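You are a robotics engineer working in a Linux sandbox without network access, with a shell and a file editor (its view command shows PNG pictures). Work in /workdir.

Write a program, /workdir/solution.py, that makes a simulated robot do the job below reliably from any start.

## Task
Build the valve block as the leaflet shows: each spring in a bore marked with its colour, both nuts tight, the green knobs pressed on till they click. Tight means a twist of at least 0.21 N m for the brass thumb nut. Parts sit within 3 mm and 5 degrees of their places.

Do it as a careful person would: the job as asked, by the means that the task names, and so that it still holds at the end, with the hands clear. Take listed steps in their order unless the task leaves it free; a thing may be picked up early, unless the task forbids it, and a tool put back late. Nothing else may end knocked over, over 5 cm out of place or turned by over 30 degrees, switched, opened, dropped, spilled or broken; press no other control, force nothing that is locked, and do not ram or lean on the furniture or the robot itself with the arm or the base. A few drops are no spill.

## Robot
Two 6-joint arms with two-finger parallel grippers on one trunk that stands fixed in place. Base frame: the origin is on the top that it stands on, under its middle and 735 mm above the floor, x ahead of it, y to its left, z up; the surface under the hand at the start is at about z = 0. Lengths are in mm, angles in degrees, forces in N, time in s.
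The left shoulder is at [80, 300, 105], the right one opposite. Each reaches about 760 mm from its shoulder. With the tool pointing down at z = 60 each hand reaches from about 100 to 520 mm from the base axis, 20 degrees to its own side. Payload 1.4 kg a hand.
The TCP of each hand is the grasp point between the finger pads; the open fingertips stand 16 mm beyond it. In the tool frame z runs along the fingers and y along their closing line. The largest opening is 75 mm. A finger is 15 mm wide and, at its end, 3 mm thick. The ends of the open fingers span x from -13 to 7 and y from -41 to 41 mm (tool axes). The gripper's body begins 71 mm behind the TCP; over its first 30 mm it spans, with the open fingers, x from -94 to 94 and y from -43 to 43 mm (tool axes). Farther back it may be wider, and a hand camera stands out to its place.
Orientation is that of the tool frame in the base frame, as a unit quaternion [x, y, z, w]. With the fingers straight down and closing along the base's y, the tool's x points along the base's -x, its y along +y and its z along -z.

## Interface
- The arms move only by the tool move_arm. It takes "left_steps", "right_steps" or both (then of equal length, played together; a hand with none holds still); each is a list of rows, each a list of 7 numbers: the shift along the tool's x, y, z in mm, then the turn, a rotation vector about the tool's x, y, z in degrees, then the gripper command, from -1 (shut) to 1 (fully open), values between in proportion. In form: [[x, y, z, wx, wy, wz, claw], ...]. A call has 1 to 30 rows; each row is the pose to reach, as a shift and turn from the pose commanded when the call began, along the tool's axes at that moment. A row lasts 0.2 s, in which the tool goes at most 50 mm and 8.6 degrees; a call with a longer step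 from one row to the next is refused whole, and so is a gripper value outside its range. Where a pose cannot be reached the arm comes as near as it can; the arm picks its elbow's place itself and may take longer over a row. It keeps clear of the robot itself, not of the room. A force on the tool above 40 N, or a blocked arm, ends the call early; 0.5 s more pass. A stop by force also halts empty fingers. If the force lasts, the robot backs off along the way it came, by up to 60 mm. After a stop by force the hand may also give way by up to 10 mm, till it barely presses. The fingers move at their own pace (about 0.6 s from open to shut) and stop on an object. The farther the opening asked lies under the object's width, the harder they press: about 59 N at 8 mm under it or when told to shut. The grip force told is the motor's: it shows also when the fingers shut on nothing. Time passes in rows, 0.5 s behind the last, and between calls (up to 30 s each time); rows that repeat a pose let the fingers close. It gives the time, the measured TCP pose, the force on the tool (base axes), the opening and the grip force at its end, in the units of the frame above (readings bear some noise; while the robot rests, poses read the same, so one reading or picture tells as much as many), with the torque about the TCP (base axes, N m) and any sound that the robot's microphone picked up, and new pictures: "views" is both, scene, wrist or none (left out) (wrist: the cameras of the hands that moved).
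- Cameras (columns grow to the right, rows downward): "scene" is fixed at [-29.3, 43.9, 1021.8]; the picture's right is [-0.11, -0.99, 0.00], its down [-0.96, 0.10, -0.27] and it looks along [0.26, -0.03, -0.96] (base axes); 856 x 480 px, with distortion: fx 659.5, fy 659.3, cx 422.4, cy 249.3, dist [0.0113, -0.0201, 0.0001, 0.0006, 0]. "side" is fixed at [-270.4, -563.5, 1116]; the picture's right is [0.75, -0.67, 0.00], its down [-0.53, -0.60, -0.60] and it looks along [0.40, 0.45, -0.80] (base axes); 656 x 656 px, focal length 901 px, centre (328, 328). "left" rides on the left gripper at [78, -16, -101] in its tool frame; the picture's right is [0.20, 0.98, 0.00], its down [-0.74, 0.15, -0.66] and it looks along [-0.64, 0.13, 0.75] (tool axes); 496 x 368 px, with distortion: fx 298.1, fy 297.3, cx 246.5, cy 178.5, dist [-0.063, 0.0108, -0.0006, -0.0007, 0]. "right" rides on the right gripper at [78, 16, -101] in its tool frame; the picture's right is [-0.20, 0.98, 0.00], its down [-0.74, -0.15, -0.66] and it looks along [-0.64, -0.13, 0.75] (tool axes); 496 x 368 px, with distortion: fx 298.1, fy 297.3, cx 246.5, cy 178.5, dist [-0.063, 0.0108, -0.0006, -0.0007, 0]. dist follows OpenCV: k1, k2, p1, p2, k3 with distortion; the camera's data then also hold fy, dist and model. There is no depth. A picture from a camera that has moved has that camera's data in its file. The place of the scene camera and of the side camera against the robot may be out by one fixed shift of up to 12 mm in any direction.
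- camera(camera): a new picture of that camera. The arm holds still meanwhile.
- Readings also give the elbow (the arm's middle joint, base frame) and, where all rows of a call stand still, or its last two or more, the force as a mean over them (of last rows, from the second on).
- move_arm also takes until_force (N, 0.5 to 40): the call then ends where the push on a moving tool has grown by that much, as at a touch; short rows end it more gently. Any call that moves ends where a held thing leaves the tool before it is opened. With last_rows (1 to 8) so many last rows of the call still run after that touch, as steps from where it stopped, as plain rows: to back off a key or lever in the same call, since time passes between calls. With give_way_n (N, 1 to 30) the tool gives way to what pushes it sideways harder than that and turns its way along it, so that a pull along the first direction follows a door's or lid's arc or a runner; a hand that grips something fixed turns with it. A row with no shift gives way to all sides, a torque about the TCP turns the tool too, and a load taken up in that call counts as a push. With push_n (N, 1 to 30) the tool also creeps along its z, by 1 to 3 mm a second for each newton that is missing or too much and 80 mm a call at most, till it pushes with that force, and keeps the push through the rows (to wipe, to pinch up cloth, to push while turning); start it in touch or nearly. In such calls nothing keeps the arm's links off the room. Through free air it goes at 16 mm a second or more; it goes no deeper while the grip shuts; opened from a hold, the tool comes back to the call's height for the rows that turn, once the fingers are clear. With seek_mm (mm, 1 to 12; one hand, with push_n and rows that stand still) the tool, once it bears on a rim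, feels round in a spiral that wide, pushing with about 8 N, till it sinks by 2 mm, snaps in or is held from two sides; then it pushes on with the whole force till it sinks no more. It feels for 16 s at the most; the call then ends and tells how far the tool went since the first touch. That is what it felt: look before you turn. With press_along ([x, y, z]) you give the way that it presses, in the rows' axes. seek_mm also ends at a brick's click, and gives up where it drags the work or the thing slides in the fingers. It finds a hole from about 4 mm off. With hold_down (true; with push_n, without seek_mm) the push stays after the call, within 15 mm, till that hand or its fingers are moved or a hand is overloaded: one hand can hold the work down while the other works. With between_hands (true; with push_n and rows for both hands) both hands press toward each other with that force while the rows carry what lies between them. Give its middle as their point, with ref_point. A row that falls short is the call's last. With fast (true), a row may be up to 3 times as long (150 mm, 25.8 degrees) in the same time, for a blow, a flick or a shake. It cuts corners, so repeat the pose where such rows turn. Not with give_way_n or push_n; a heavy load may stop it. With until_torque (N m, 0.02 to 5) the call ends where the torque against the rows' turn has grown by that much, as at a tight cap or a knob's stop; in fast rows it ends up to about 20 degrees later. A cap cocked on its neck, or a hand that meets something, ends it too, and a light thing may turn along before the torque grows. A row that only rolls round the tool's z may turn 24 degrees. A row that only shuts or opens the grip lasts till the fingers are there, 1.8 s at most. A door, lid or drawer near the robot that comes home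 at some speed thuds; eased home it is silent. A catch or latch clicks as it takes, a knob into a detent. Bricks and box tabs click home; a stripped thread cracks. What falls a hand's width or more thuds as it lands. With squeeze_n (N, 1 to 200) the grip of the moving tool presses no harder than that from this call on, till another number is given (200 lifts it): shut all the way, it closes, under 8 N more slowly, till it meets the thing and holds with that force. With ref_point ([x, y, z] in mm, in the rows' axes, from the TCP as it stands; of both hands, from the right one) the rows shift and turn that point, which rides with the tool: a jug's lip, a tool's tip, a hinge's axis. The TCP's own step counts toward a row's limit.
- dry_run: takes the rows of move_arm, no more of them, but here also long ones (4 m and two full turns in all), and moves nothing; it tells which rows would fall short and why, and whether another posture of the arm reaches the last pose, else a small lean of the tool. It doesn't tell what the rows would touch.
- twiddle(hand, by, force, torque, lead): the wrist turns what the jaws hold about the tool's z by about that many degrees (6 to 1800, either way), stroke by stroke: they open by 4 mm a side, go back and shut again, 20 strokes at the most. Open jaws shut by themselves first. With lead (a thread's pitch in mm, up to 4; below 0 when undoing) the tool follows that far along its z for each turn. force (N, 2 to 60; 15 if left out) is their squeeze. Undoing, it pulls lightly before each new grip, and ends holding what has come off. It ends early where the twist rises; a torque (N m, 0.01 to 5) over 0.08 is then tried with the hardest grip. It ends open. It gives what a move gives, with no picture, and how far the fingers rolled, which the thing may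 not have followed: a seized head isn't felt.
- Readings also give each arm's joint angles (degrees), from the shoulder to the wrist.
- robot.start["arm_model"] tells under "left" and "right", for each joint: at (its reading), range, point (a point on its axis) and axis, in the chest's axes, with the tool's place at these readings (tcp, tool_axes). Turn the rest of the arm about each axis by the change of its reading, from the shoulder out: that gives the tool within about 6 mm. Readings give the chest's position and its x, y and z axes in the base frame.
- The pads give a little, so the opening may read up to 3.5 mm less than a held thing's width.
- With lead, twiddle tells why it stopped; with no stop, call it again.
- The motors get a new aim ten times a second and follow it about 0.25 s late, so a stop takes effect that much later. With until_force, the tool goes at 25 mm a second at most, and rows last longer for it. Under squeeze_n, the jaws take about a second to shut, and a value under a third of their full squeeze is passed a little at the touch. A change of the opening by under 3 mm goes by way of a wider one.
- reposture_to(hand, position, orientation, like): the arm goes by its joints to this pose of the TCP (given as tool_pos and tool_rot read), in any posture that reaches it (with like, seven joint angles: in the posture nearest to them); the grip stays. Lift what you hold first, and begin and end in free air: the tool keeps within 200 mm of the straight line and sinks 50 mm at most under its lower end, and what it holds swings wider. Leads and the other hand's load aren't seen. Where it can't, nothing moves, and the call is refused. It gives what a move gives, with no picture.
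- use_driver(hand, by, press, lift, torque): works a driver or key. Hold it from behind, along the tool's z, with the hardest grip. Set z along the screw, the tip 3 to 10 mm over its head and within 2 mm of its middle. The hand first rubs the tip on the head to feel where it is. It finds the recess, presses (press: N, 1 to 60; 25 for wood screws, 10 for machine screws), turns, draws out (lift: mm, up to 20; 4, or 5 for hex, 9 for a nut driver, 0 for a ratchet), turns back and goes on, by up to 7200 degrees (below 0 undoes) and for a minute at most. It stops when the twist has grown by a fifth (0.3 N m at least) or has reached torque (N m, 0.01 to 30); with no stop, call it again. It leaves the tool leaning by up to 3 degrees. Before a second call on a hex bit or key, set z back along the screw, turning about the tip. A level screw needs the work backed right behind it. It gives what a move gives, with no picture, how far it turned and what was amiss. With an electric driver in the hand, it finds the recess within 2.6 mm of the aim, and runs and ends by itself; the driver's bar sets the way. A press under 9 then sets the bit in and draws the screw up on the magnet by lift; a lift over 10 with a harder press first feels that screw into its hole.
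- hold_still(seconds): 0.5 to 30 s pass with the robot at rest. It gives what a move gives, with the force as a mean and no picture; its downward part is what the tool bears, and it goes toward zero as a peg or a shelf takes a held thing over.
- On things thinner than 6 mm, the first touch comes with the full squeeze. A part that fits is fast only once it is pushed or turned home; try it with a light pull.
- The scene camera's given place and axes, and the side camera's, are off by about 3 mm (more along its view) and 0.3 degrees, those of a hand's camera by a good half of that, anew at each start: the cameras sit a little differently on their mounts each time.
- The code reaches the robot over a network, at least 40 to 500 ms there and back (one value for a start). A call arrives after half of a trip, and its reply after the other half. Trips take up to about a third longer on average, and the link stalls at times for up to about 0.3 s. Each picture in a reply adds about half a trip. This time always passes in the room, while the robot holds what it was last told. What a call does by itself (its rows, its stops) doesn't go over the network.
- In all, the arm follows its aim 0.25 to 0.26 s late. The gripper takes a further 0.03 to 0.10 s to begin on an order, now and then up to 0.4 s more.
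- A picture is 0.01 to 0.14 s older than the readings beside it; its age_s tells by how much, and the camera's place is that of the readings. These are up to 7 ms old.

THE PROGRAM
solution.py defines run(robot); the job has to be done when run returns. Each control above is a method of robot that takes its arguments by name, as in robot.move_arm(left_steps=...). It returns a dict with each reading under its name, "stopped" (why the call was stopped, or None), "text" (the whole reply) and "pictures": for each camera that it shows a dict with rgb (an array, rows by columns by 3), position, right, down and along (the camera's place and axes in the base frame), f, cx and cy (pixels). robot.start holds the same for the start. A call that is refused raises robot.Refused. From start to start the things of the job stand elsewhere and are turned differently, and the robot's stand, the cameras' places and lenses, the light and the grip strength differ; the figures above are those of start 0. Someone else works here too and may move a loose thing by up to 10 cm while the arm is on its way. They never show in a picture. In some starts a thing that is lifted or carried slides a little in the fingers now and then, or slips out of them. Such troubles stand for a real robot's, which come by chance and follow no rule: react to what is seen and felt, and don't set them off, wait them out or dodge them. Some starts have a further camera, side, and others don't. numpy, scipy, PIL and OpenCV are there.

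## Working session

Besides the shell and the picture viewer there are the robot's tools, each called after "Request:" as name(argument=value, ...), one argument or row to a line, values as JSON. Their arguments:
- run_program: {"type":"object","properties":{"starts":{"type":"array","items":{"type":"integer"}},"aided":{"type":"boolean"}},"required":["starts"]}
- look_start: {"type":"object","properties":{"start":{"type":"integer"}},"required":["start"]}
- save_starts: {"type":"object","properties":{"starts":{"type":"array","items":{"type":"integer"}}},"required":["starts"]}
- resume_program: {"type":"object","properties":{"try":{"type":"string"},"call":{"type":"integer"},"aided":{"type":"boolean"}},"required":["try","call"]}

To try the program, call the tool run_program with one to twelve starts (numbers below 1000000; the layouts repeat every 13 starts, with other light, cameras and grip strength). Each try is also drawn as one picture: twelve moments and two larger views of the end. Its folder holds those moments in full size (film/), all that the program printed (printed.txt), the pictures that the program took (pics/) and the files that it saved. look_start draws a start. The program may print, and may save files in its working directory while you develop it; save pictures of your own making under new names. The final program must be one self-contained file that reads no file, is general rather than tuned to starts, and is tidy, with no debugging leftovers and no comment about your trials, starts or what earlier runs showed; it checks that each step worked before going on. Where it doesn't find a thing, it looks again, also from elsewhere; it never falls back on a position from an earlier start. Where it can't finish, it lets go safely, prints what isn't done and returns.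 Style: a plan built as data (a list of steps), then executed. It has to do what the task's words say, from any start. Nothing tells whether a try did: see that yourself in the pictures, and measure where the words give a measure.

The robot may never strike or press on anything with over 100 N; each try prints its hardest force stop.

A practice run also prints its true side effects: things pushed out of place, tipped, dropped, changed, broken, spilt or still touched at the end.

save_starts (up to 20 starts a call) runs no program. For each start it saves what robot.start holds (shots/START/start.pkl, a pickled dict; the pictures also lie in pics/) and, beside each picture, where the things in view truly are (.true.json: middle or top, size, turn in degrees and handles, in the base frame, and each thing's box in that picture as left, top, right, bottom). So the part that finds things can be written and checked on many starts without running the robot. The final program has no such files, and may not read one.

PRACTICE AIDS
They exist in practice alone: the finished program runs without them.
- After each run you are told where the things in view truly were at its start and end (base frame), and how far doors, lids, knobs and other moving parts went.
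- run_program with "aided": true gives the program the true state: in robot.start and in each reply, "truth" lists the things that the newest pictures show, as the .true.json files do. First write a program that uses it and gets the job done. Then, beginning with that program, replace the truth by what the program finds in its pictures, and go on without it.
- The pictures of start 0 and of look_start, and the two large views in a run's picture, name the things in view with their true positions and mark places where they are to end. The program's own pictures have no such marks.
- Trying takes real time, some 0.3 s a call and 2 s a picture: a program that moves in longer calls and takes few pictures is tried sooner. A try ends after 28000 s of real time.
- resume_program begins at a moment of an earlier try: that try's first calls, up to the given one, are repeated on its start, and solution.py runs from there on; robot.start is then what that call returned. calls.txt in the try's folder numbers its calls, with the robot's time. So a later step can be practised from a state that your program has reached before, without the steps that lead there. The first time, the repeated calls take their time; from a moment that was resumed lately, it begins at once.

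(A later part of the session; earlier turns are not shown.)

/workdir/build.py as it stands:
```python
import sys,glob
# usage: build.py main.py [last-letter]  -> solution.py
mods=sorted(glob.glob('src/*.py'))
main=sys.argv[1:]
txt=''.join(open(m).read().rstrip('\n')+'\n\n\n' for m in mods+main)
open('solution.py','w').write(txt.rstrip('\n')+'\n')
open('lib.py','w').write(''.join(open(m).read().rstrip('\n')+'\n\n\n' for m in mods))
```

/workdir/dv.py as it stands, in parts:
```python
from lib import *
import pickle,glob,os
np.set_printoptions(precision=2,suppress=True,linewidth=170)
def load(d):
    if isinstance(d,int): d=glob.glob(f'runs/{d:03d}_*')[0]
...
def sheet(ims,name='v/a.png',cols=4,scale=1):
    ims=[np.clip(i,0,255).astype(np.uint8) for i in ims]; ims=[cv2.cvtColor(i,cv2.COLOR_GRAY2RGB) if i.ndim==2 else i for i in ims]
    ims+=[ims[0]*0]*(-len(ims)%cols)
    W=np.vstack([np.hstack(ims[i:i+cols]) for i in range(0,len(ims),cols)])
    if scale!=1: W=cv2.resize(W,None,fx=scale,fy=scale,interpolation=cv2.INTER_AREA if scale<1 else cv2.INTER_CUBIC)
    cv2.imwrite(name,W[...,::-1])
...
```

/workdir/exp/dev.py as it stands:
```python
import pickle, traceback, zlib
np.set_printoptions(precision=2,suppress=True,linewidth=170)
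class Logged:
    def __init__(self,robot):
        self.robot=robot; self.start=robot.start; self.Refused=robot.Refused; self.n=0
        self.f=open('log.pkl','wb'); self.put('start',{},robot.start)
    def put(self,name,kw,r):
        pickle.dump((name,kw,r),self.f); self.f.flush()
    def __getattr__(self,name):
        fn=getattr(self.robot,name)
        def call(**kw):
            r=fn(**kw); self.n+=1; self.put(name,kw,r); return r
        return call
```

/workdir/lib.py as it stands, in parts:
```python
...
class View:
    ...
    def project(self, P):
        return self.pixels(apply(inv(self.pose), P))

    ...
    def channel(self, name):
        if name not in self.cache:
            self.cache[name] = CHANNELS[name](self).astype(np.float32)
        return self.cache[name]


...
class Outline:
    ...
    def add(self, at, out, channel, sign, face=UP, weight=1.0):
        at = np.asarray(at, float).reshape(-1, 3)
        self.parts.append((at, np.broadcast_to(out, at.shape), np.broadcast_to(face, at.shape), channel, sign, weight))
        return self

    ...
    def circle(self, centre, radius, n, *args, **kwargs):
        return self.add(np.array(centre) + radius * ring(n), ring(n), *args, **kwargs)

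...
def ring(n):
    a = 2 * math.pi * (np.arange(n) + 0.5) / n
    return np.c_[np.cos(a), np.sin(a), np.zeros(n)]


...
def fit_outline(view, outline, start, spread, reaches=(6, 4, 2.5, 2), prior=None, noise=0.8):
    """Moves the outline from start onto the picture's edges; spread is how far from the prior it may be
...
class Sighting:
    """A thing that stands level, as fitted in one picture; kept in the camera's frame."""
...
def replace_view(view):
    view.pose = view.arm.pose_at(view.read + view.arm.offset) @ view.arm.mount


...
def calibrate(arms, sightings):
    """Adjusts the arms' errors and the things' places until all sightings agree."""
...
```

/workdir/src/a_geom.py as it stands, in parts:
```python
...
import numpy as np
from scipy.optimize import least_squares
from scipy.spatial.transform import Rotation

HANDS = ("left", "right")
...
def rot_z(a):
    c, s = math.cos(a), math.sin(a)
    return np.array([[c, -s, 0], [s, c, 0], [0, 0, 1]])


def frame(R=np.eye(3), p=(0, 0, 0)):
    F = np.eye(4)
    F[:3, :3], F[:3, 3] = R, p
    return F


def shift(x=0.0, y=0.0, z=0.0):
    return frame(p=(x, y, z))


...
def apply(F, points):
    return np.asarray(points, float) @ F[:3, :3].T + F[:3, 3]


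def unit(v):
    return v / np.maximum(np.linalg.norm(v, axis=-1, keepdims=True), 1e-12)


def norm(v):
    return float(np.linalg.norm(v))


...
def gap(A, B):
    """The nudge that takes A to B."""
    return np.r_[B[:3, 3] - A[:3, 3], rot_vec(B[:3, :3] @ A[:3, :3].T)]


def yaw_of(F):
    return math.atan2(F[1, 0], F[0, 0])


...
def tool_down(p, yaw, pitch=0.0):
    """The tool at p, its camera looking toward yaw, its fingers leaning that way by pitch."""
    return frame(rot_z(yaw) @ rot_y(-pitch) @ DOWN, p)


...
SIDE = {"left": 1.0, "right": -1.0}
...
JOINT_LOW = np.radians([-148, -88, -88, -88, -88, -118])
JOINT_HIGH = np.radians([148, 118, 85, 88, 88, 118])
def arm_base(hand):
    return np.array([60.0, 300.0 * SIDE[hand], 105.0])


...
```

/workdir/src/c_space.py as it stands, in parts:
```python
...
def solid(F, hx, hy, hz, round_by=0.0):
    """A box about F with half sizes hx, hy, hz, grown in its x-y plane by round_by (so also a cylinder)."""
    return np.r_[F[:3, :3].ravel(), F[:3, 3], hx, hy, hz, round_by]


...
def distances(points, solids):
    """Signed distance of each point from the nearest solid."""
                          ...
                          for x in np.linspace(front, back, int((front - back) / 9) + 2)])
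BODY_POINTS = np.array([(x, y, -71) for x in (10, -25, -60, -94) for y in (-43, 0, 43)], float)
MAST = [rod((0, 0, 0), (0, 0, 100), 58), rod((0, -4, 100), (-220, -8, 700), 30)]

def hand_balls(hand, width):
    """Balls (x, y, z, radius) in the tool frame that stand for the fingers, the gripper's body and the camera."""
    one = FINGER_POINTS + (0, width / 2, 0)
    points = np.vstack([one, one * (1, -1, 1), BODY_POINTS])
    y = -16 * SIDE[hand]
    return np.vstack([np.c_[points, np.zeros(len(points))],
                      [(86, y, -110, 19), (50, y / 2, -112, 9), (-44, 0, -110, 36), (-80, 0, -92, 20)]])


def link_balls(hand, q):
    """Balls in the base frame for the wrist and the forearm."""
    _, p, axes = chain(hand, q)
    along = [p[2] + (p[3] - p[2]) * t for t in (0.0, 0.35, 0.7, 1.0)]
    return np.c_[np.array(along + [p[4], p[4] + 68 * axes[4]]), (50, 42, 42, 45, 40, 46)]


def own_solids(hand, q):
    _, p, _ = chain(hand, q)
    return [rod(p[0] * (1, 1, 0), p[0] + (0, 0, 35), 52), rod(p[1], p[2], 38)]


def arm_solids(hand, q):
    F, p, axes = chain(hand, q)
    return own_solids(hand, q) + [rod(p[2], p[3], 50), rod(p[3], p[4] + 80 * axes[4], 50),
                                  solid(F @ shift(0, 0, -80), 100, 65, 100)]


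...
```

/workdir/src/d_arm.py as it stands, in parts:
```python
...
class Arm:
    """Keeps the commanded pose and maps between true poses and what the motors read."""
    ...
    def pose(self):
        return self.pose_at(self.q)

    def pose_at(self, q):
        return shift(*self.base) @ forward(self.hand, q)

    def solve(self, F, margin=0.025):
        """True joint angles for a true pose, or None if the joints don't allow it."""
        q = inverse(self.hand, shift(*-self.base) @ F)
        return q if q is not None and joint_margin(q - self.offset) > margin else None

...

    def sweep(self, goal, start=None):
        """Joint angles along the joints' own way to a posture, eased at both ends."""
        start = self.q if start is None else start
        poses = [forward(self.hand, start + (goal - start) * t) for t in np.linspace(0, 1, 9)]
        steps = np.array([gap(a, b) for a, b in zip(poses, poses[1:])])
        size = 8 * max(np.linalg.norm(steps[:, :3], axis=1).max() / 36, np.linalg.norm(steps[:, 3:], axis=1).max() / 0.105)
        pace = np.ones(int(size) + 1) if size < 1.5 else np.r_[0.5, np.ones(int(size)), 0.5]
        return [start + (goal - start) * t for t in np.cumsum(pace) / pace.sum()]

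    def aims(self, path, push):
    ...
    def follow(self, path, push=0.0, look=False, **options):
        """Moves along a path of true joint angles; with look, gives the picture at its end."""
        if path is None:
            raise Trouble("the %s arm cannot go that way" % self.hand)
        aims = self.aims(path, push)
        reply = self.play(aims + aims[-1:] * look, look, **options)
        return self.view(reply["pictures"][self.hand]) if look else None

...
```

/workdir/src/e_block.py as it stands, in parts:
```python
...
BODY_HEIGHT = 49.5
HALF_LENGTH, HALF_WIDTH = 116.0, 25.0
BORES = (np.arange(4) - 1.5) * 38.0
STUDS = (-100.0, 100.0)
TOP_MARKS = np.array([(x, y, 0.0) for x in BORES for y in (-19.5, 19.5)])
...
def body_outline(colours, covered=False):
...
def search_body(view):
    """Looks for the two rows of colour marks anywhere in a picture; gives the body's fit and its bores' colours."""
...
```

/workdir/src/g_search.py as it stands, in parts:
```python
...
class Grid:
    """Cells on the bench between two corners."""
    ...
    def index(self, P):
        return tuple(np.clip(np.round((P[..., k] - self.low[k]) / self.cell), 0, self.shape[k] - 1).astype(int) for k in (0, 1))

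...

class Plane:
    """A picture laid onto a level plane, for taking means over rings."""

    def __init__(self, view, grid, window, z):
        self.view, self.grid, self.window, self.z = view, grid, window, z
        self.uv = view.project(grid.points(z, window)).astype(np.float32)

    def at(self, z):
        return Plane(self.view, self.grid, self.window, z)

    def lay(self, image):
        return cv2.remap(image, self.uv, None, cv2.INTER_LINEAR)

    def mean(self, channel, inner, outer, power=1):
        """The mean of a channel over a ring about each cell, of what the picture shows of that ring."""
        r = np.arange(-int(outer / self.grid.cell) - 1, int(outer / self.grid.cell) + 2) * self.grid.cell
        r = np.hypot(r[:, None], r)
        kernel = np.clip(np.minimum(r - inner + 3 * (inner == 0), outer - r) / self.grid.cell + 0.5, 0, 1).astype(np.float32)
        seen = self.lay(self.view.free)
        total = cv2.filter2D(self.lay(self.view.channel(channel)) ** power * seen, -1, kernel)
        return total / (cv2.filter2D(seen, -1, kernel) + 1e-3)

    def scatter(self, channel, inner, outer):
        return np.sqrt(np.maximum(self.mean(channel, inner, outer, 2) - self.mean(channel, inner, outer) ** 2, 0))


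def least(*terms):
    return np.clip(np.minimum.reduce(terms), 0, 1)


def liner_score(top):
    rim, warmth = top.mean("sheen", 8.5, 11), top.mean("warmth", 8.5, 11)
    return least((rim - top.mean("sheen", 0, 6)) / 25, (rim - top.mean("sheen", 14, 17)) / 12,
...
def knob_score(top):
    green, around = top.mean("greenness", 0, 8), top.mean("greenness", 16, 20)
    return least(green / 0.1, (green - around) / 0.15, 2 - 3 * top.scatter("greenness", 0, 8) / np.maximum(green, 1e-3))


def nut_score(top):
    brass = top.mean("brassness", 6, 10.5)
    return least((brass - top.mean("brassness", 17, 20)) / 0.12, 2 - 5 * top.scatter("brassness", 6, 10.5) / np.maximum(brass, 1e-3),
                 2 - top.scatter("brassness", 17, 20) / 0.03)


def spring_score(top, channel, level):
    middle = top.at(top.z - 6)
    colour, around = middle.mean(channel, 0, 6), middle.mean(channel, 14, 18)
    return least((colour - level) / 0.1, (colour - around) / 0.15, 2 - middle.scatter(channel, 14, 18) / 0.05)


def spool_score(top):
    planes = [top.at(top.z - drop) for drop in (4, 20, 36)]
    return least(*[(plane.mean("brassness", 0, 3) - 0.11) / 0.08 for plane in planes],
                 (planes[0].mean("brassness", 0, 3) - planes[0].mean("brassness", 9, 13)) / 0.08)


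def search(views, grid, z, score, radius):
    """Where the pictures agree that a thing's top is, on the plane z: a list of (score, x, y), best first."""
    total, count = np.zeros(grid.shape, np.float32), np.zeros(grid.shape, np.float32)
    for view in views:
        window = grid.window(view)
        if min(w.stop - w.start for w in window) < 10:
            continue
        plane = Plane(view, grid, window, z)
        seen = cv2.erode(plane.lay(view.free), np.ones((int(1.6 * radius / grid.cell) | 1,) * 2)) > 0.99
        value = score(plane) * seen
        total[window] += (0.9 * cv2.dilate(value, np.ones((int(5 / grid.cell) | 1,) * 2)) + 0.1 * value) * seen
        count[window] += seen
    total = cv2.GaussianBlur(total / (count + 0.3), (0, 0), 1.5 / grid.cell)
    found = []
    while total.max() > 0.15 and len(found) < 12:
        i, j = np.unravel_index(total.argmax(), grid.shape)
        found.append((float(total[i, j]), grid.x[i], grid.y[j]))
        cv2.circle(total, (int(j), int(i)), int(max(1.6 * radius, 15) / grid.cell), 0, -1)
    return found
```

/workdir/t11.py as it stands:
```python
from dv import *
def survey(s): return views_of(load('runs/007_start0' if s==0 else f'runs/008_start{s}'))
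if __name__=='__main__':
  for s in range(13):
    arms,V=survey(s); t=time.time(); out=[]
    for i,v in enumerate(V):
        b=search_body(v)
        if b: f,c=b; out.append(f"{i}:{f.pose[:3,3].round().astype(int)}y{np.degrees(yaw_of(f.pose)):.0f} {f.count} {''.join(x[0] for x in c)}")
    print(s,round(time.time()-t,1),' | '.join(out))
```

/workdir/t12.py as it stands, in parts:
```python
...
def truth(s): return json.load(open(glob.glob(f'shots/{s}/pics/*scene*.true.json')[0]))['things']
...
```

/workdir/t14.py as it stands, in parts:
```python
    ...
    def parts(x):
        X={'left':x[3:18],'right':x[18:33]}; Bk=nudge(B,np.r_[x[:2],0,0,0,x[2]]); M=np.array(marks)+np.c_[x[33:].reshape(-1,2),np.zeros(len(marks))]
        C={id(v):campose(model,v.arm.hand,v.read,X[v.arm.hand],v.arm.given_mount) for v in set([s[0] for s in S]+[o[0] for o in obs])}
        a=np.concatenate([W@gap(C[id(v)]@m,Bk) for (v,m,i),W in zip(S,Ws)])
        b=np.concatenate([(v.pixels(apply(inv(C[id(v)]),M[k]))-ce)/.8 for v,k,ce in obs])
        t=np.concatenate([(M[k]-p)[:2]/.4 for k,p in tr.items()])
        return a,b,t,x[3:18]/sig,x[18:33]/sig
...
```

View /workdir/v/a.png

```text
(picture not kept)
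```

```bash
cd /workdir && ls src
python3 -c "
from t12 import *
for s in range(13):
    print(s,[(t['name'][6:9],t['centre'],t['yaw'],t['tilt']) for t in truth(s) if 'cover' in t['name'] or 'gasket' in t['name']])
"
```

```text
a_geom.py
b_view.py
c_space.py
d_arm.py
e_block.py
f_calibrate.py
g_search.py
0 [('gas', [297.0, 285.0, 15.0], -92.0, 0), ('cov', [238.0, 251.0, 21.0], 178.0, 2)]
1 [('gas', [349.0, 151.0, 21.0], -86.0, 4), ('cov', [311.0, 325.0, 15.0], -96.0, 4)]
2 [('gas', [315.0, 262.0, 15.0], -85.0, 0), ('cov', [418.0, -101.0, 6.0], -77.0, 0)]
3 [('gas', [334.0, 103.0, 15.0], -88.0, 0), ('cov', [322.0, 186.0, 22.0], -151.0, 0)]
4 [('gas', [364.0, 189.0, 30.0], -91.0, 10), ('cov', [446.0, 293.0, 17.0], 10.0, 10)]
5 [('gas', [343.0, 43.0, 15.0], -84.0, 0), ('cov', [112.0, 39.0, 6.0], 88.0, 0)]
6 [('gas', [346.0, 123.0, 21.0], -94.0, 4), ('cov', [320.0, 314.0, 14.0], -74.0, 4)]
7 [('gas', [346.0, 199.0, 15.0], -98.0, 0), ('cov', [428.0, -30.0, 14.0], 95.0, 4)]
8 [('gas', [334.0, 188.0, 15.0], -93.0, 0), ('cov', [450.0, 25.0, 15.0], -94.0, 22)]
9 [('gas', [337.0, 210.0, 15.0], -88.0, 0), ('cov', [445.0, 286.0, 20.0], -6.0, 11)]
10 [('gas', [345.0, 535.0, 15.0], -82.0, 0), ('cov', [151.0, 528.0, 6.0], -72.0, 0)]
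11 [('gas', [351.0, 327.0, 15.0], -94.0, 0), ('cov', [265.0, 351.0, 6.0], 88.0, 0)]
12 [('gas', [341.0, 595.0, 15.0], -91.0, 0), ('cov', [413.0, 340.0, 6.0], 98.0, 0)]
```

```bash
cd /workdir && python3 - <<'E'
s=open('src/c_space.py').read()
s=s.replace('''BODY_POINTS = np.array([(x, y, -71) for x in (10, -25, -60, -94) for y in (-43, 0, 43)], float)
''','''HAND_BODY = np.array([(x, y, -81, 10) for x in np.linspace(2, -84, 6) for y in np.linspace(-34, 34, 5)], float)
''')
s=s.replace('''    points = np.vstack([one, one * (1, -1, 1), BODY_POINTS])
    y = -16 * SIDE[hand]
    return np.vstack([np.c_[points, np.zeros(len(points))],
''','''    points = np.vstack([one, one * (1, -1, 1)])
    y = -16 * SIDE[hand]
    return np.vstack([np.c_[points, np.zeros(len(points))], HAND_BODY,
''')
open('src/c_space.py','w').write(s)
s=open('src/a_geom.py').read()
s=s.replace("from scipy.optimize import least_squares\n","from scipy import ndimage\n")
open('src/a_geom.py','w').write(s)
s=open('dv.py').read()
s=s.replace("import pickle,glob,os\n","import pickle,glob,os\nfrom scipy.optimize import least_squares\n")
open('dv.py','w').write(s)
s=open('src/g_search.py').read()
a=s.index('def spool_score'); b=s.index('def search(')
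s=s[:a]+'''def spool_score(top):
    planes = [top.at(top.z - drop) for drop in (4, 20, 36)]
    return least(*[(plane.mean("brassness", 0, 3) - 0.11) / 0.06 for plane in planes],
                 top.at(top.z - 48).mean("cork", 11, 16) / 0.4)


def mosaic(views, grid, z, channel):
    """Per cell: the sum of a channel over the pictures, and how many of them show the cell."""
    total, count = np.zeros(grid.shape, np.float32), np.zeros(grid.shape, np.float32)
    for view in views:
        window = grid.window(view)
        plane = Plane(view, grid, window, z)
        seen = plane.lay(view.free)
        total[window] += plane.lay(view.channel(channel)) * seen
        count[window] += seen
    return total, count


def search_plate(image, grid):
    """The best place for a plate's shape in a map of its colour: (score, x, y, yaw)."""
    r = np.arange(-int(135 / grid.cell), int(135 / grid.cell) + 1) * grid.cell
    best = (0.0, 0.0, 0.0, 0.0)
    for yaw in np.radians(np.arange(0, 180, 3)):
        along = np.abs(r[:, None] * math.cos(yaw) + r * math.sin(yaw))
        across = np.abs(r * math.cos(yaw) - r[:, None] * math.sin(yaw))
        inside = (along < HALF_LENGTH - 2) & (across < HALF_WIDTH - 2) & ((across > 12) | (along > 70))
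        around = (along < HALF_LENGTH + 14) & (across < HALF_WIDTH + 14) & ((along > HALF_LENGTH + 4) | (across > HALF_WIDTH + 4))
        score = cv2.filter2D(image, -1, (inside / inside.sum() - 1.5 * around / around.sum()).astype(np.float32),
                             borderType=cv2.BORDER_REPLICATE)
        i, j = np.unravel_index(score.argmax(), grid.shape)
        best = max(best, (float(score[i, j]), grid.x[i], grid.y[j], yaw))
    return best


'''+s[b:]
open('src/g_search.py','w').write(s)
E
cat > src/h_parts.py <<'E'
# ---------------------------------------------------------------- the parts
# A part's frame lies in the middle of its foot, z up.

class Kind:
    """steps: (height of the top, radius) of each round section, or None for a plate; rest: where its foot lies when
    it waits; score: how a picture laid on the plane of its top is judged."""

    def __init__(self, name, count, height, weight, steps=None, rest=0.0, score=None):
        self.name, self.count, self.height, self.weight = name, count, height, weight
        self.steps, self.rest, self.score = steps, rest, score
        self.radius = max(r for _, r in steps) if steps else HALF_WIDTH


KINDS = {kind.name: kind for kind in (
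    Kind("liner", 4, 44.0, 0.8, [(44.0, 12.5)], 0.0, liner_score),
    Kind("red spring", 2, 18.0, 0.0, [(18.0, 7.0)], 20.0, lambda top: spring_score(top, "redness", 0.15)),
    Kind("blue spring", 2, 18.0, 0.0, [(18.0, 7.0)], 20.0, lambda top: spring_score(top, "blueness", 0.0)),
    Kind("spool", 4, 63.0, 0.4, [(30.0, 7.5), (63.0, 3.5)], 5.0, spool_score),
    Kind("gasket", 1, 2.0, 0.3, rest=14.0),
    Kind("cover", 1, 12.0, 3.0),
    Kind("nut", 2, 10.0, 0.3, [(10.0, 13.0)], 0.0, lambda top: nut_score(top.at(top.z - 2))),
    Kind("knob", 4, 15.0, 0.1, [(15.0, 11.0)], 0.0, lambda top: knob_score(top.at(top.z - 6))))}


class Part:
    def __init__(self, kind, pose):
        self.kind, self.pose, self.weight = kind, pose, kind.weight
        self.seat = None

    @property
    def middle(self):
        return apply(self.pose, (0, 0, self.kind.height / 2))

    def solids(self):
        if not self.kind.steps:
            return [solid(self.pose @ shift(z=self.kind.height / 2), HALF_LENGTH, HALF_WIDTH, self.kind.height / 2)]
        return [solid(self.pose @ shift(z=top / 2), 0, 0, top / 2, radius) for top, radius in self.kind.steps]

    def balls(self):
        """Points on its skin, in its own frame, as balls of no size."""
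        if self.kind.steps:
            points = np.vstack([ring(8) * radius + (0, 0, z) for top, radius in self.kind.steps for z in (0, top / 2, top)])
        else:
            points = np.array([(x, y, z) for x in np.linspace(-HALF_LENGTH, HALF_LENGTH, 15)
                               for y in (-HALF_WIDTH, 0, HALF_WIDTH) for z in (0, self.kind.height)])
        return np.c_[points, np.zeros(len(points))]


class Body:
    """The valve body, and the colour that each bore is marked with."""

    def __init__(self, pose, colours):
        self.pose, self.colours = pose, colours

    def solids(self):
        return [solid(self.pose @ shift(z=-BODY_HEIGHT / 2), HALF_LENGTH, HALF_WIDTH + 3, BODY_HEIGHT / 2)] + [
            solid(self.pose @ shift(x, 0, STUD_HEIGHT / 2), 0, 0, STUD_HEIGHT / 2, 4.0) for x in STUDS]
E
cat > src/i_bench.py <<'E'
# ---------------------------------------------------------------- the bench, and ways across it

BENCH = ((-130.0, -900.0), (720.0, 900.0))
CORK_HEIGHT, STRANGER_HEIGHT = 20.0, 55.0
ARM_PLATES = [solid(shift(*arm_base(hand)[:2], 2), 37, 102, 2) for hand in HANDS]


def disc(radius, cell):
    return cv2.getStructuringElement(cv2.MORPH_ELLIPSE, (2 * int(round(radius / cell)) + 1,) * 2)


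class Bench:
    """What is known to stand on the bench: the body, the parts, and a height map of everything else."""

    def __init__(self, arms):
        self.arms, self.body, self.parts = arms, None, []
        self.grid = Grid(*BENCH, 5.0)
        self.bare = self.field = None

    def chart(self, views):
        """Whatever is neither bare wood nor a known thing gets a height: racks are low, small strangers taller,
        and the large ones, leaflets among them, rise from their edge as steeply as a leaflet leans."""
        grid = self.grid
        self.bare = mosaic(views, grid, 0.0, "wood")[0] > 0.7
        cork, count = mosaic(views, grid, 16.0, "cork")
        cork = cv2.morphologyEx((cork > 0.5 * count + 0.01).astype(np.uint8), cv2.MORPH_CLOSE, disc(10, grid.cell))
        cork = (cork > 0) & ~self.bare
        known = distances(grid.points(2.0).reshape(-1, 3), self.footprints()).reshape(grid.shape) < 13
        strange = ~self.bare & ~known & (cv2.dilate(cork.astype(np.uint8), disc(10, grid.cell)) == 0)
        strange = cv2.morphologyEx(strange.astype(np.uint8), cv2.MORPH_OPEN, np.ones((2, 2), np.uint8), anchor=(0, 0)) & strange
        _, labels, stats, _ = cv2.connectedComponentsWithStats(strange)
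        depth = (cv2.distanceTransform(strange, cv2.DIST_L2, 5) - 0.5) * grid.cell
        slope = np.minimum(1.9 * depth + 3, np.where(grid.x[:, None] > 380, 290, 110))
        height = np.where(stats[labels, 4] * grid.cell ** 2 > 200 ** 2, slope, STRANGER_HEIGHT) * strange
        self.height = np.maximum(height, CORK_HEIGHT * cork)
        levels = (np.arange(66) + 0.5) * grid.cell
        self.field = (ndimage.distance_transform_edt(levels > self.height[..., None]) - 0.5).astype(np.float32) * grid.cell

    def footprints(self):
        out = []
        for s in MAST[:1] + ARM_PLATES + [s for thing in [self.body] + self.parts for s in thing.solids()]:
            flat = solid(frame(rot_z(math.atan2(s[3], s[0])), (s[9], s[10], 0)), s[12], s[13], 50, s[15])
            out.append(flat)
        return out

    def obstacles(self, arm, skip=()):
        other = self.arms["left" if arm.hand == "right" else "right"]
        things = [t for t in [self.body] + self.parts if t is not None and t not in skip and t is not arm.held]
        return np.array(MAST + ARM_PLATES + arm_solids(other.hand, other.q) + [s for t in things for s in t.solids()])

    def from_strangers(self, points):
        if self.field is None:
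            return points[:, 2] - 80.0
        cells = np.c_[points[:, :2] - self.grid.low, points[:, 2] - self.grid.cell / 2] / self.grid.cell
        above = np.maximum(points[:, 2] - self.field.shape[2] * self.grid.cell, 0)
        return ndimage.map_coordinates(self.field, cells.T, order=1, mode="nearest") + above

    def room(self, arm, q, balls, obstacles):
        """How far the arm at q, with these balls for its hand and load, stays from everything but the bare bench."""
        F, links = arm.pose_at(q), link_balls(arm.hand, q)
        P = np.vstack([apply(F, balls[:, :3]), links[:, :3] + arm.base])
        radius = np.r_[balls[:, 3], links[:, 3]]
        if (P[:, 2] - radius).min() < 0.4:
            return -1.0
        own = distances(P[:len(balls)] - arm.base, own_solids(arm.hand, q)) - balls[:, 3]
        return float(min((np.minimum(distances(P, obstacles), self.from_strangers(P)) - radius).min(), own.min()))

    def way(self, arm, goal, margin=18.0):
        """Joint angles along a free way to the posture goal, or None."""
        balls, obstacles = arm.balls(), self.obstacles(arm)
        ends = [self.room(arm, q, balls, obstacles) for q in (arm.q, goal)]
        poses = [arm.pose_at(q) for q in (arm.q, goal)]

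        def free(a, b):
            for q in arm.sweep(b, a, 0.5):
                F = arm.pose_at(q)
                need = min(margin, *[end - 2 + 0.15 * norm(gap(F, G) * (1, 1, 1, 80, 80, 80)) for end, G in zip(ends, poses)])
                lowest = (apply(F, balls[:, :3])[:, 2] - balls[:, 3]).min()
                if min(lowest, self.room(arm, q, balls, obstacles)) < need:
                    return False
            return True

        def raised(q, by):
            tucked = np.r_[q[0], np.radians([-30, 20, 84]), q[4:]]
            q = q + by * np.radians([0, -10, -6, 0, 0, 0]) if by < 3 else tucked
            return np.clip(q, JOINT_LOW + arm.offset + 0.04, JOINT_HIGH + arm.offset - 0.04)

        routes = [[], [raised((arm.q + goal) / 2, 1)], [raised(arm.q, 1), raised(goal, 1)], [raised(arm.q, 2), raised(goal, 2)],
                  [raised(arm.q, 1), raised(arm.q, 3), raised(goal, 3), raised(goal, 1)]]
        chance = np.random.default_rng(0)
        for k in range(150):
            pair = [raised(q + chance.normal(0, (0.25, 0.2, 0.2, 0.2, 0.3, 0.7)), chance.uniform(0, 3.5)) for q in (arm.q, goal)]
            routes.append([pair[:1], pair[1:], pair][k % 3])
        for vias in routes:
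            stops = [arm.q] + vias + [goal]
            if all(self.room(arm, q, balls, obstacles) > margin for q in vias) and all(map(free, stops, stops[1:])):
                return [q for a, b in zip(stops, stops[1:]) for q in arm.sweep(b, a)]
        return None

    def viewpoints(self, arm, target, ranges, pitches=(0, 15, 30), margin=25.0):
        """Free postures from which the hand's camera has a clear sight of target, a little ahead of the fingers."""
        balls, obstacles, found = arm.balls(), self.obstacles(arm), []
        eye = arm.mount[:3, 3]
        ray = unit(np.array([0.0, 0.0, 55.0]) - eye)
        for reach in ranges:
            for pitch in np.radians(pitches):
                for yaw in np.radians(np.arange(0, 360, 15)):
                    F = tool_down((0, 0, 0), yaw, pitch)
                    F[:3, 3] = target - apply(F, eye + reach * ray)
                    q = arm.solve(F, 0.05)
                    if q is not None and self.room(arm, q, balls, obstacles) > margin:
                        sight = target + np.outer(np.arange(45, reach, 12), unit(apply(F, eye) - target))
                        if distances(sight, obstacles).min() > 3:
                            found.append(q)
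        return found
E
python3 - <<'E'
s=open('/workdir/src/d_arm.py').read()
s=s.replace("def sweep(self, goal, start=None):","def sweep(self, goal, start=None, pace=1.0):")
s=s.replace('''        size = 8 * max(np.linalg.norm(steps[:, :3], axis=1).max() / 36, np.linalg.norm(steps[:, 3:], axis=1).max() / 0.105)
        pace = np.ones(int(size) + 1) if size < 1.5 else np.r_[0.5, np.ones(int(size)), 0.5]
        return [start + (goal - start) * t for t in np.cumsum(pace) / pace.sum()]
''','''        size = 8 / pace * max(np.linalg.norm(steps[:, :3], axis=1).max() / 36, np.linalg.norm(steps[:, 3:], axis=1).max() / 0.105)
        shares = np.ones(int(size) + 1) if size < 1.5 else np.r_[0.5, np.ones(int(size)), 0.5]
        return [start + (goal - start) * t for t in np.cumsum(shares) / shares.sum()]

    def balls(self, width=None, part=None, grip=None):
        """The hand, and the part that it holds or would hold, as balls in the tool frame."""
        part, grip = (self.held, self.grip) if part is None else (part, grip)
        balls = hand_balls(self.hand, max(self.width, self.opening) if width is None else width)
        if part is None:
            return balls
        load = part.balls()
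        return np.vstack([balls, np.c_[apply(grip, load[:, :3]), load[:, 3]]])
''')
open('/workdir/src/d_arm.py','w').write(s)
s=open('/workdir/src/e_block.py').read()
s=s.replace("STUDS = (-100.0, 100.0)","STUDS, STUD_HEIGHT = (-100.0, 100.0), 30.0")
open('/workdir/src/e_block.py','w').write(s)
E
cat > src/j_survey.py <<'E'
# ---------------------------------------------------------------- looking round

# Postures of the left arm in degrees, without its first joint; the right arm's are their mirror images.
TUCKED, WIDE, OUTWARD = (-34, 26, 82, -36, 105), (-2, 0, 82, -35, 105), (-8, 2, 84, 0, 0)
PARKED = (100, TUCKED)
FIRST_ROUND = ([(turn, WIDE) for turn in (100, 70, 40, 10, -20, -45, -68)] + [(turn, OUTWARD) for turn in (-50, -15, 20, 55)]
               + [(turn, TUCKED) for turn in (-78, -45, -10, 30, 70, 115)])


def posture(arm, turn, rest):
    s = SIDE[arm.hand]
    return np.radians(np.array([turn, *rest]) * (s, 1, 1, 1, s, s)) + arm.offset


class Scout:
    """Finds the body and the parts with the hands' cameras, and calibrates the arms on them."""

    def __init__(self, bench):
        self.bench, self.arms = bench, bench.arms
        self.views, self.sightings = [], []

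    def go(self, arm, goal, look=False):
        other = self.arms["left" if arm.hand == "right" else "right"]
        if np.abs(other.q - posture(other, *PARKED))[:3].max() > 0.35:
            self.park(other)
        return arm.follow(self.bench.way(arm, goal), look=look)

    def park(self, arm):
        arm.follow(self.bench.way(arm, posture(arm, *PARKED)))

    def look_round(self):
        for arm in self.arms.values():
            arm.opening = 2.0
            arm.follow(arm.sweep(np.r_[arm.q[0], np.radians([-5, 8, 80]), arm.q[4:]]) )
            arm.follow(arm.sweep(posture(arm, *PARKED)))
        for arm in self.arms.values():
            self.views += [arm.follow(arm.sweep(posture(arm, *stop)), look=True) for stop in FIRST_ROUND]

    def note_body(self, view):
        """Searches a picture for the body, without help from earlier ones."""
        found = search_body(view)
        if found:
            fit, colours = found
            if self.bench.body is None:
                self.bench.body = Body(frame(rot_z(yaw_of(fit.pose)), (*fit.pose[:2, 3], BODY_HEIGHT)), colours)
            if fit.pose[:3, 0] @ self.bench.body.pose[:3, 0] < 0:
                fit.pose = fit.pose @ frame(rot_z(math.pi))
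            self.sightings.append(Sighting(view, self.bench.body, fit))
        return bool(found)

    def calibrated(self, arm):
        return any(s.view.arm is arm for s in self.sightings)

    def trusted_views(self):
        return [view for view in self.views if self.calibrated(view.arm)]

    def adjust(self):
        """Calibrates, fits the body anew in every picture that shows enough of it, and calibrates again."""
        body = self.bench.body
        calibrate(self.arms, self.sightings)
        views = self.trusted_views()
        self.sightings = [s for s in self.sightings if s.thing is not body]
        for view in views:
            replace_view(view)
            fit = fit_outline(view, body_outline(body.colours), body.pose, (8, 8, 8, 0.03, 0.03, 0.03))
            if fit.count > 50 and fit.share > 0.6:
                self.sightings.append(Sighting(view, body, fit))
        calibrate(self.arms, self.sightings)
        for view in self.views:
            replace_view(view)

    def study_body(self, arm, count=6):
        """Close looks at the body from postures as unlike each other as can be had."""
        target = self.bench.body.pose[:3, 3]
        for ranges in ((210,), (300,), (400,), (480,)):
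            choice = self.bench.viewpoints(arm, target, ranges, (0, 15, 30), 40.0)
            if len(choice) >= 3:
                break
        chosen = []
        while choice and len(chosen) < count:
            apart = [min([norm((q - p) * (2, 2, 2, 2, 2, 1)) for p in chosen] or [abs(q[5])]) for q in choice]
            chosen.append(choice.pop(int(np.argmax(apart))))
        for q in sorted(chosen, key=lambda q: -q[5] * SIDE[arm.hand]):
            self.views.append(self.go(arm, q, look=True))
            self.note_body(self.views[-1])
E
python3 build.py; cat > exp/e4.py <<'E'
def rough_parts(sc):
    b=sc.bench; V=sc.trusted_views(); G=Grid(*BENCH,1.5); b.parts=[]
    for k in KINDS.values():
        if k.steps:
            for s,x,y in search(V,G,k.rest+k.height,k.score,k.radius)[:k.count]:
                if s>.4: b.parts.append(Part(k,shift(x,y,k.rest)))
    G=Grid(*BENCH,3.)
    for name,ch in (('gasket','orange'),('cover','steel')):
        t,n=mosaic(V,G,16,ch); im=t/(n+1e-3)
        im[distances(G.points(25).reshape(-1,3),b.body.solids()).reshape(G.shape)<5]=0
        s,x,y,yaw=search_plate(im,G); b.parts.append(Part(KINDS[name],frame(rot_z(yaw),(x,y,14)))); print(name,round(s,2),x,y,round(np.degrees(yaw)))
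    b.chart(V)
def run(robot):
    robot=Logged(robot)
    arms={h:Arm(robot,h) for h in HANDS}; b=Bench(arms); sc=Scout(b)
    sc.look_round()
    for v in sc.views: sc.note_body(v)
    sc.adjust(); rough_parts(sc)
    for a in list(arms.values())[::-1]:
        sc.study_body(a); sc.adjust()
    rough_parts(sc); tags=[]
    for a in arms.values():
        a.opening=45; done=set()
        for p in b.parts:
            if (p.middle[1]>0)!=(a.hand=='left') or p.kind.name in done: continue
            if p.kind.name not in('liner',): done.add(p.kind.name)
            C=b.viewpoints(a,p.middle,(165 if p.kind.steps else 220,),(0,15),10)
            if not C: print('no view',p.kind.name,p.middle); continue
            C.sort(key=lambda q:norm(q-a.q))
            for q in (C[0],C[len(C)//2]):
                try: sc.go(a,q,look=True); tags.append((robot.n,p.kind.name,p.pose))
                except Trouble as e: print(p.kind.name,e)
    pickle.dump(tags,open('tags.pkl','wb'))
E
python3 build.py exp/dev.py exp/e4.py; cat > t20.py <<'E'
from t12 import *
exec(open('exp/e4.py').read())
ims=[]
for s in (0,4,5,8,10,12):
    arms,V=survey(s); b=Bench(arms); sc=Scout(b); sc.views=V; t=time.time()
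    for v in V: sc.note_body(v)
    sc.adjust(); t1=time.time(); rough_parts(sc); t2=time.time()
    im=cv2.applyColorMap(np.clip(np.sqrt(b.height)*15,0,255).astype(np.uint8),cv2.COLORMAP_JET)[...,::-1].copy()
    for p in b.parts: cv2.circle(im,tuple(int(a) for a in b.grid.index(p.middle))[::-1],2,(255,255,255),-1)
    ims.append(im[::-1,::-1])
    for a in arms.values():
        C=b.viewpoints(a,b.body.pose[:3,3],(210,),(0,15,30),40.); t3=time.time(); w=b.way(a,C[0]) if C else None; print(s,a.hand,len(C),w and len(w),np.round([t1-t,t2-t1,t3-t2,time.time()-t3],1))
sheet(ims,cols=2,scale=2)
E
python3 t20.py
```

```text
gasket 0.76 296.0 285.0 90
cover 0.9 236.0 246.0 177
0 left 38 38 [ 1.3 32.7  0.1  0.3]
0 right 14 34 [ 1.3 32.7  0.5  0.4]
gasket 0.41 368.0 189.0 93
cover 0.92 446.0 294.0 12
4 left 35 38 [ 1.2 25.   0.1  0.1]
4 right 18 38 [ 1.2 25.   0.2  0.1]
gasket 0.72 335.0 45.0 96
cover 0.98 104.0 33.0 90
5 left 3 55 [ 0.7 13.6  0.   0.2]
5 right 34 39 [ 0.7 13.6  0.3  0.1]
gasket 0.92 332.0 189.0 87
cover 0.66 446.0 24.0 87
8 left 34 38 [ 0.9 23.5  0.1  0.1]
8 right 35 38 [ 0.9 23.5  0.3  0.1]
gasket 0.88 347.0 531.0 99
cover 0.92 152.0 528.0 108
10 left 29 38 [0.7 9.7 0.  0.1]
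10 right 0 None [0.7 9.7 0.2 0. ]
gasket 0.89 347.0 588.0 87
cover 0.93 413.0 336.0 96
12 left 34 39 [ 0.7 12.6  0.1  0.1]
12 right 0 None [ 0.7 12.6  0.2  0. ]
```

View /workdir/v/a.png

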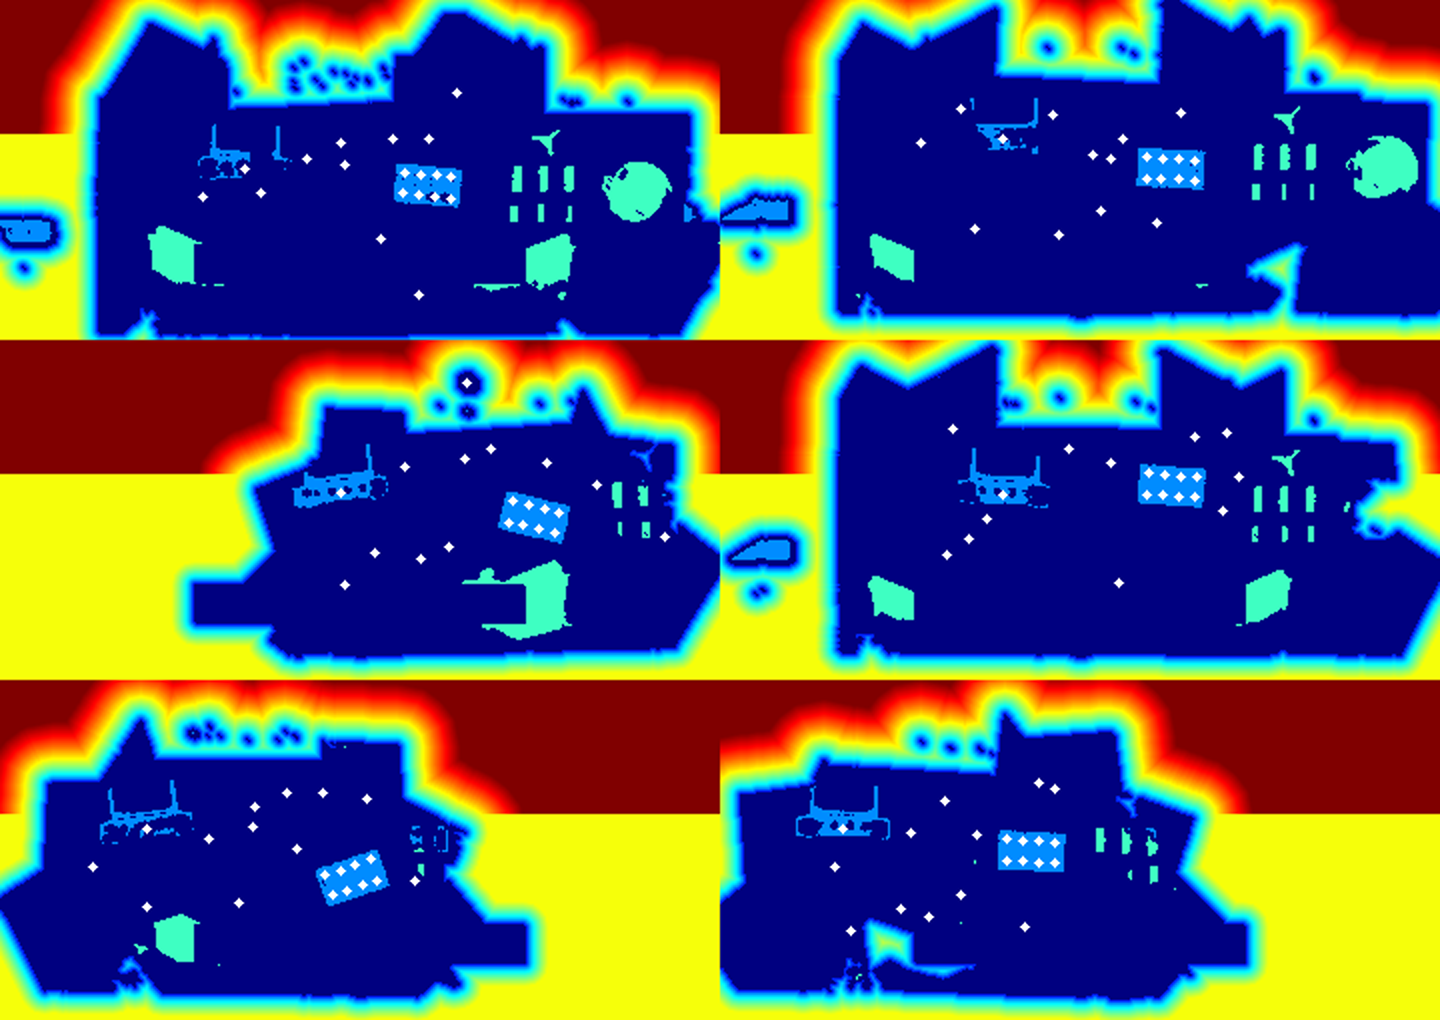

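```bash
cd /workdir && python3 - <<'E'
s=open('src/g_search.py').read()
a=s.index('class Plane'); b=s.index('def least')
s=s[:a]+'''class Plane:
    """A picture laid onto a level plane, for taking means over rings."""

    def __init__(self, view, grid, window, z):
        self.view, self.grid, self.window, self.z = view, grid, window, z
        rows, columns = (w.stop - w.start for w in window)
        x, y = (grid.low[k] + grid.cell * (window[k].start + 4 * np.arange(-(-n // 4)) + 1.5) for k, n in enumerate((rows, columns)))
        coarse = view.project(np.stack(np.broadcast_arrays(x[:, None], y, float(z)), -1)).astype(np.float32)
        self.uv = cv2.resize(coarse, None, fx=4, fy=4, interpolation=cv2.INTER_LINEAR)[:rows, :columns]
        self.seen, self.laid = self.lay(view.free), {}

    def at(self, z):
        return Plane(self.view, self.grid, self.window, z)

    def lay(self, image):
        return cv2.remap(image, self.uv, None, cv2.INTER_LINEAR)

    def mean(self, channel, inner, outer, power=1):
        """The mean of a channel over a ring about each cell; what the picture does not show counts as usual."""
        if channel not in self.laid:
            image = self.view.channel(channel)
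            self.laid[channel] = np.where(self.seen > 0.9, self.lay(image), np.median(image[:180:6, ::6]))
        r = np.arange(-int(outer / self.grid.cell), int(outer / self.grid.cell) + 1) * self.grid.cell
        r = np.hypot(r[:, None], r)
        kernel = np.clip(np.minimum(r - inner + 3 * (inner == 0), outer - r) / self.grid.cell + 0.5, 0, 1)
        return cv2.filter2D(self.laid[channel] ** power, -1, (kernel / kernel.sum()).astype(np.float32))

    def scatter(self, channel, inner, outer):
        return np.sqrt(np.maximum(self.mean(channel, inner, outer, 2) - self.mean(channel, inner, outer) ** 2, 0))


'''+s[b:]
s=s.replace("        seen = plane.lay(view.free)\n        total[window] += plane.lay(view.channel(channel)) * seen\n        count[window] += seen","        total[window] += plane.lay(view.channel(channel)) * plane.seen\n        count[window] += plane.seen")
s=s.replace("cv2.erode(plane.lay(view.free),","cv2.erode(plane.seen,")
open('src/g_search.py','w').write(s)
s=open('src/i_bench.py').read()
s=s.replace('''        self.bare = mosaic(views, grid, 0.0, "wood")[0] > 0.7
''','''        wood = (mosaic(views, grid, 0.0, "wood")[0] > 0.7).astype(np.uint8)
        _, labels, stats, _ = cv2.connectedComponentsWithStats(cv2.erode(wood, np.ones((3, 3))), connectivity=4)
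        self.bare = (cv2.dilate((labels == 1 + stats[1:, 4].argmax()).astype(np.uint8), np.ones((7, 7))) & wood) > 0
''')
s=s.replace('''        cork = (cork > 0) & ~self.bare
''','''        beside = cv2.dilate(self.bare.astype(np.uint8), disc(55, grid.cell)) > 0
        cork = (cork > 0) & ~self.bare & beside
''')
s=s.replace('''strange = cv2.morphologyEx(strange.astype(np.uint8), cv2.MORPH_OPEN, np.ones((2, 2), np.uint8), anchor=(0, 0)) & strange
''','''strange = ndimage.binary_opening(strange, np.ones((2, 2))).astype(np.uint8)
''')
open('src/i_bench.py','w').write(s)
s=open('exp/e4.py').read()
s=s.replace("G=Grid(*BENCH,1.5)","G=Grid(*BENCH,2.)").replace("G=Grid(*BENCH,3.)","G=Grid(*BENCH,4.)")
open('exp/e4.py','w').write(s)
s=open('src/j_survey.py').read()
s=s.replace("q[4:]]) )","q[4:]]))")
open('src/j_survey.py','w').write(s)
E
python3 build.py exp/dev.py exp/e4.py; python3 t20.py | grep left
```

```text
0 left 38 38 [0.9 6.4 0.1 0.1]
4 left 35 38 [0.9 5.7 0.1 0.1]
5 left 3 55 [0.5 3.3 0.  0.2]
8 left 34 38 [0.7 4.8 0.  0.1]
10 left 29 38 [0.5 3.2 0.1 0.1]
12 left 34 39 [0.5 3.8 0.1 0.1]
```

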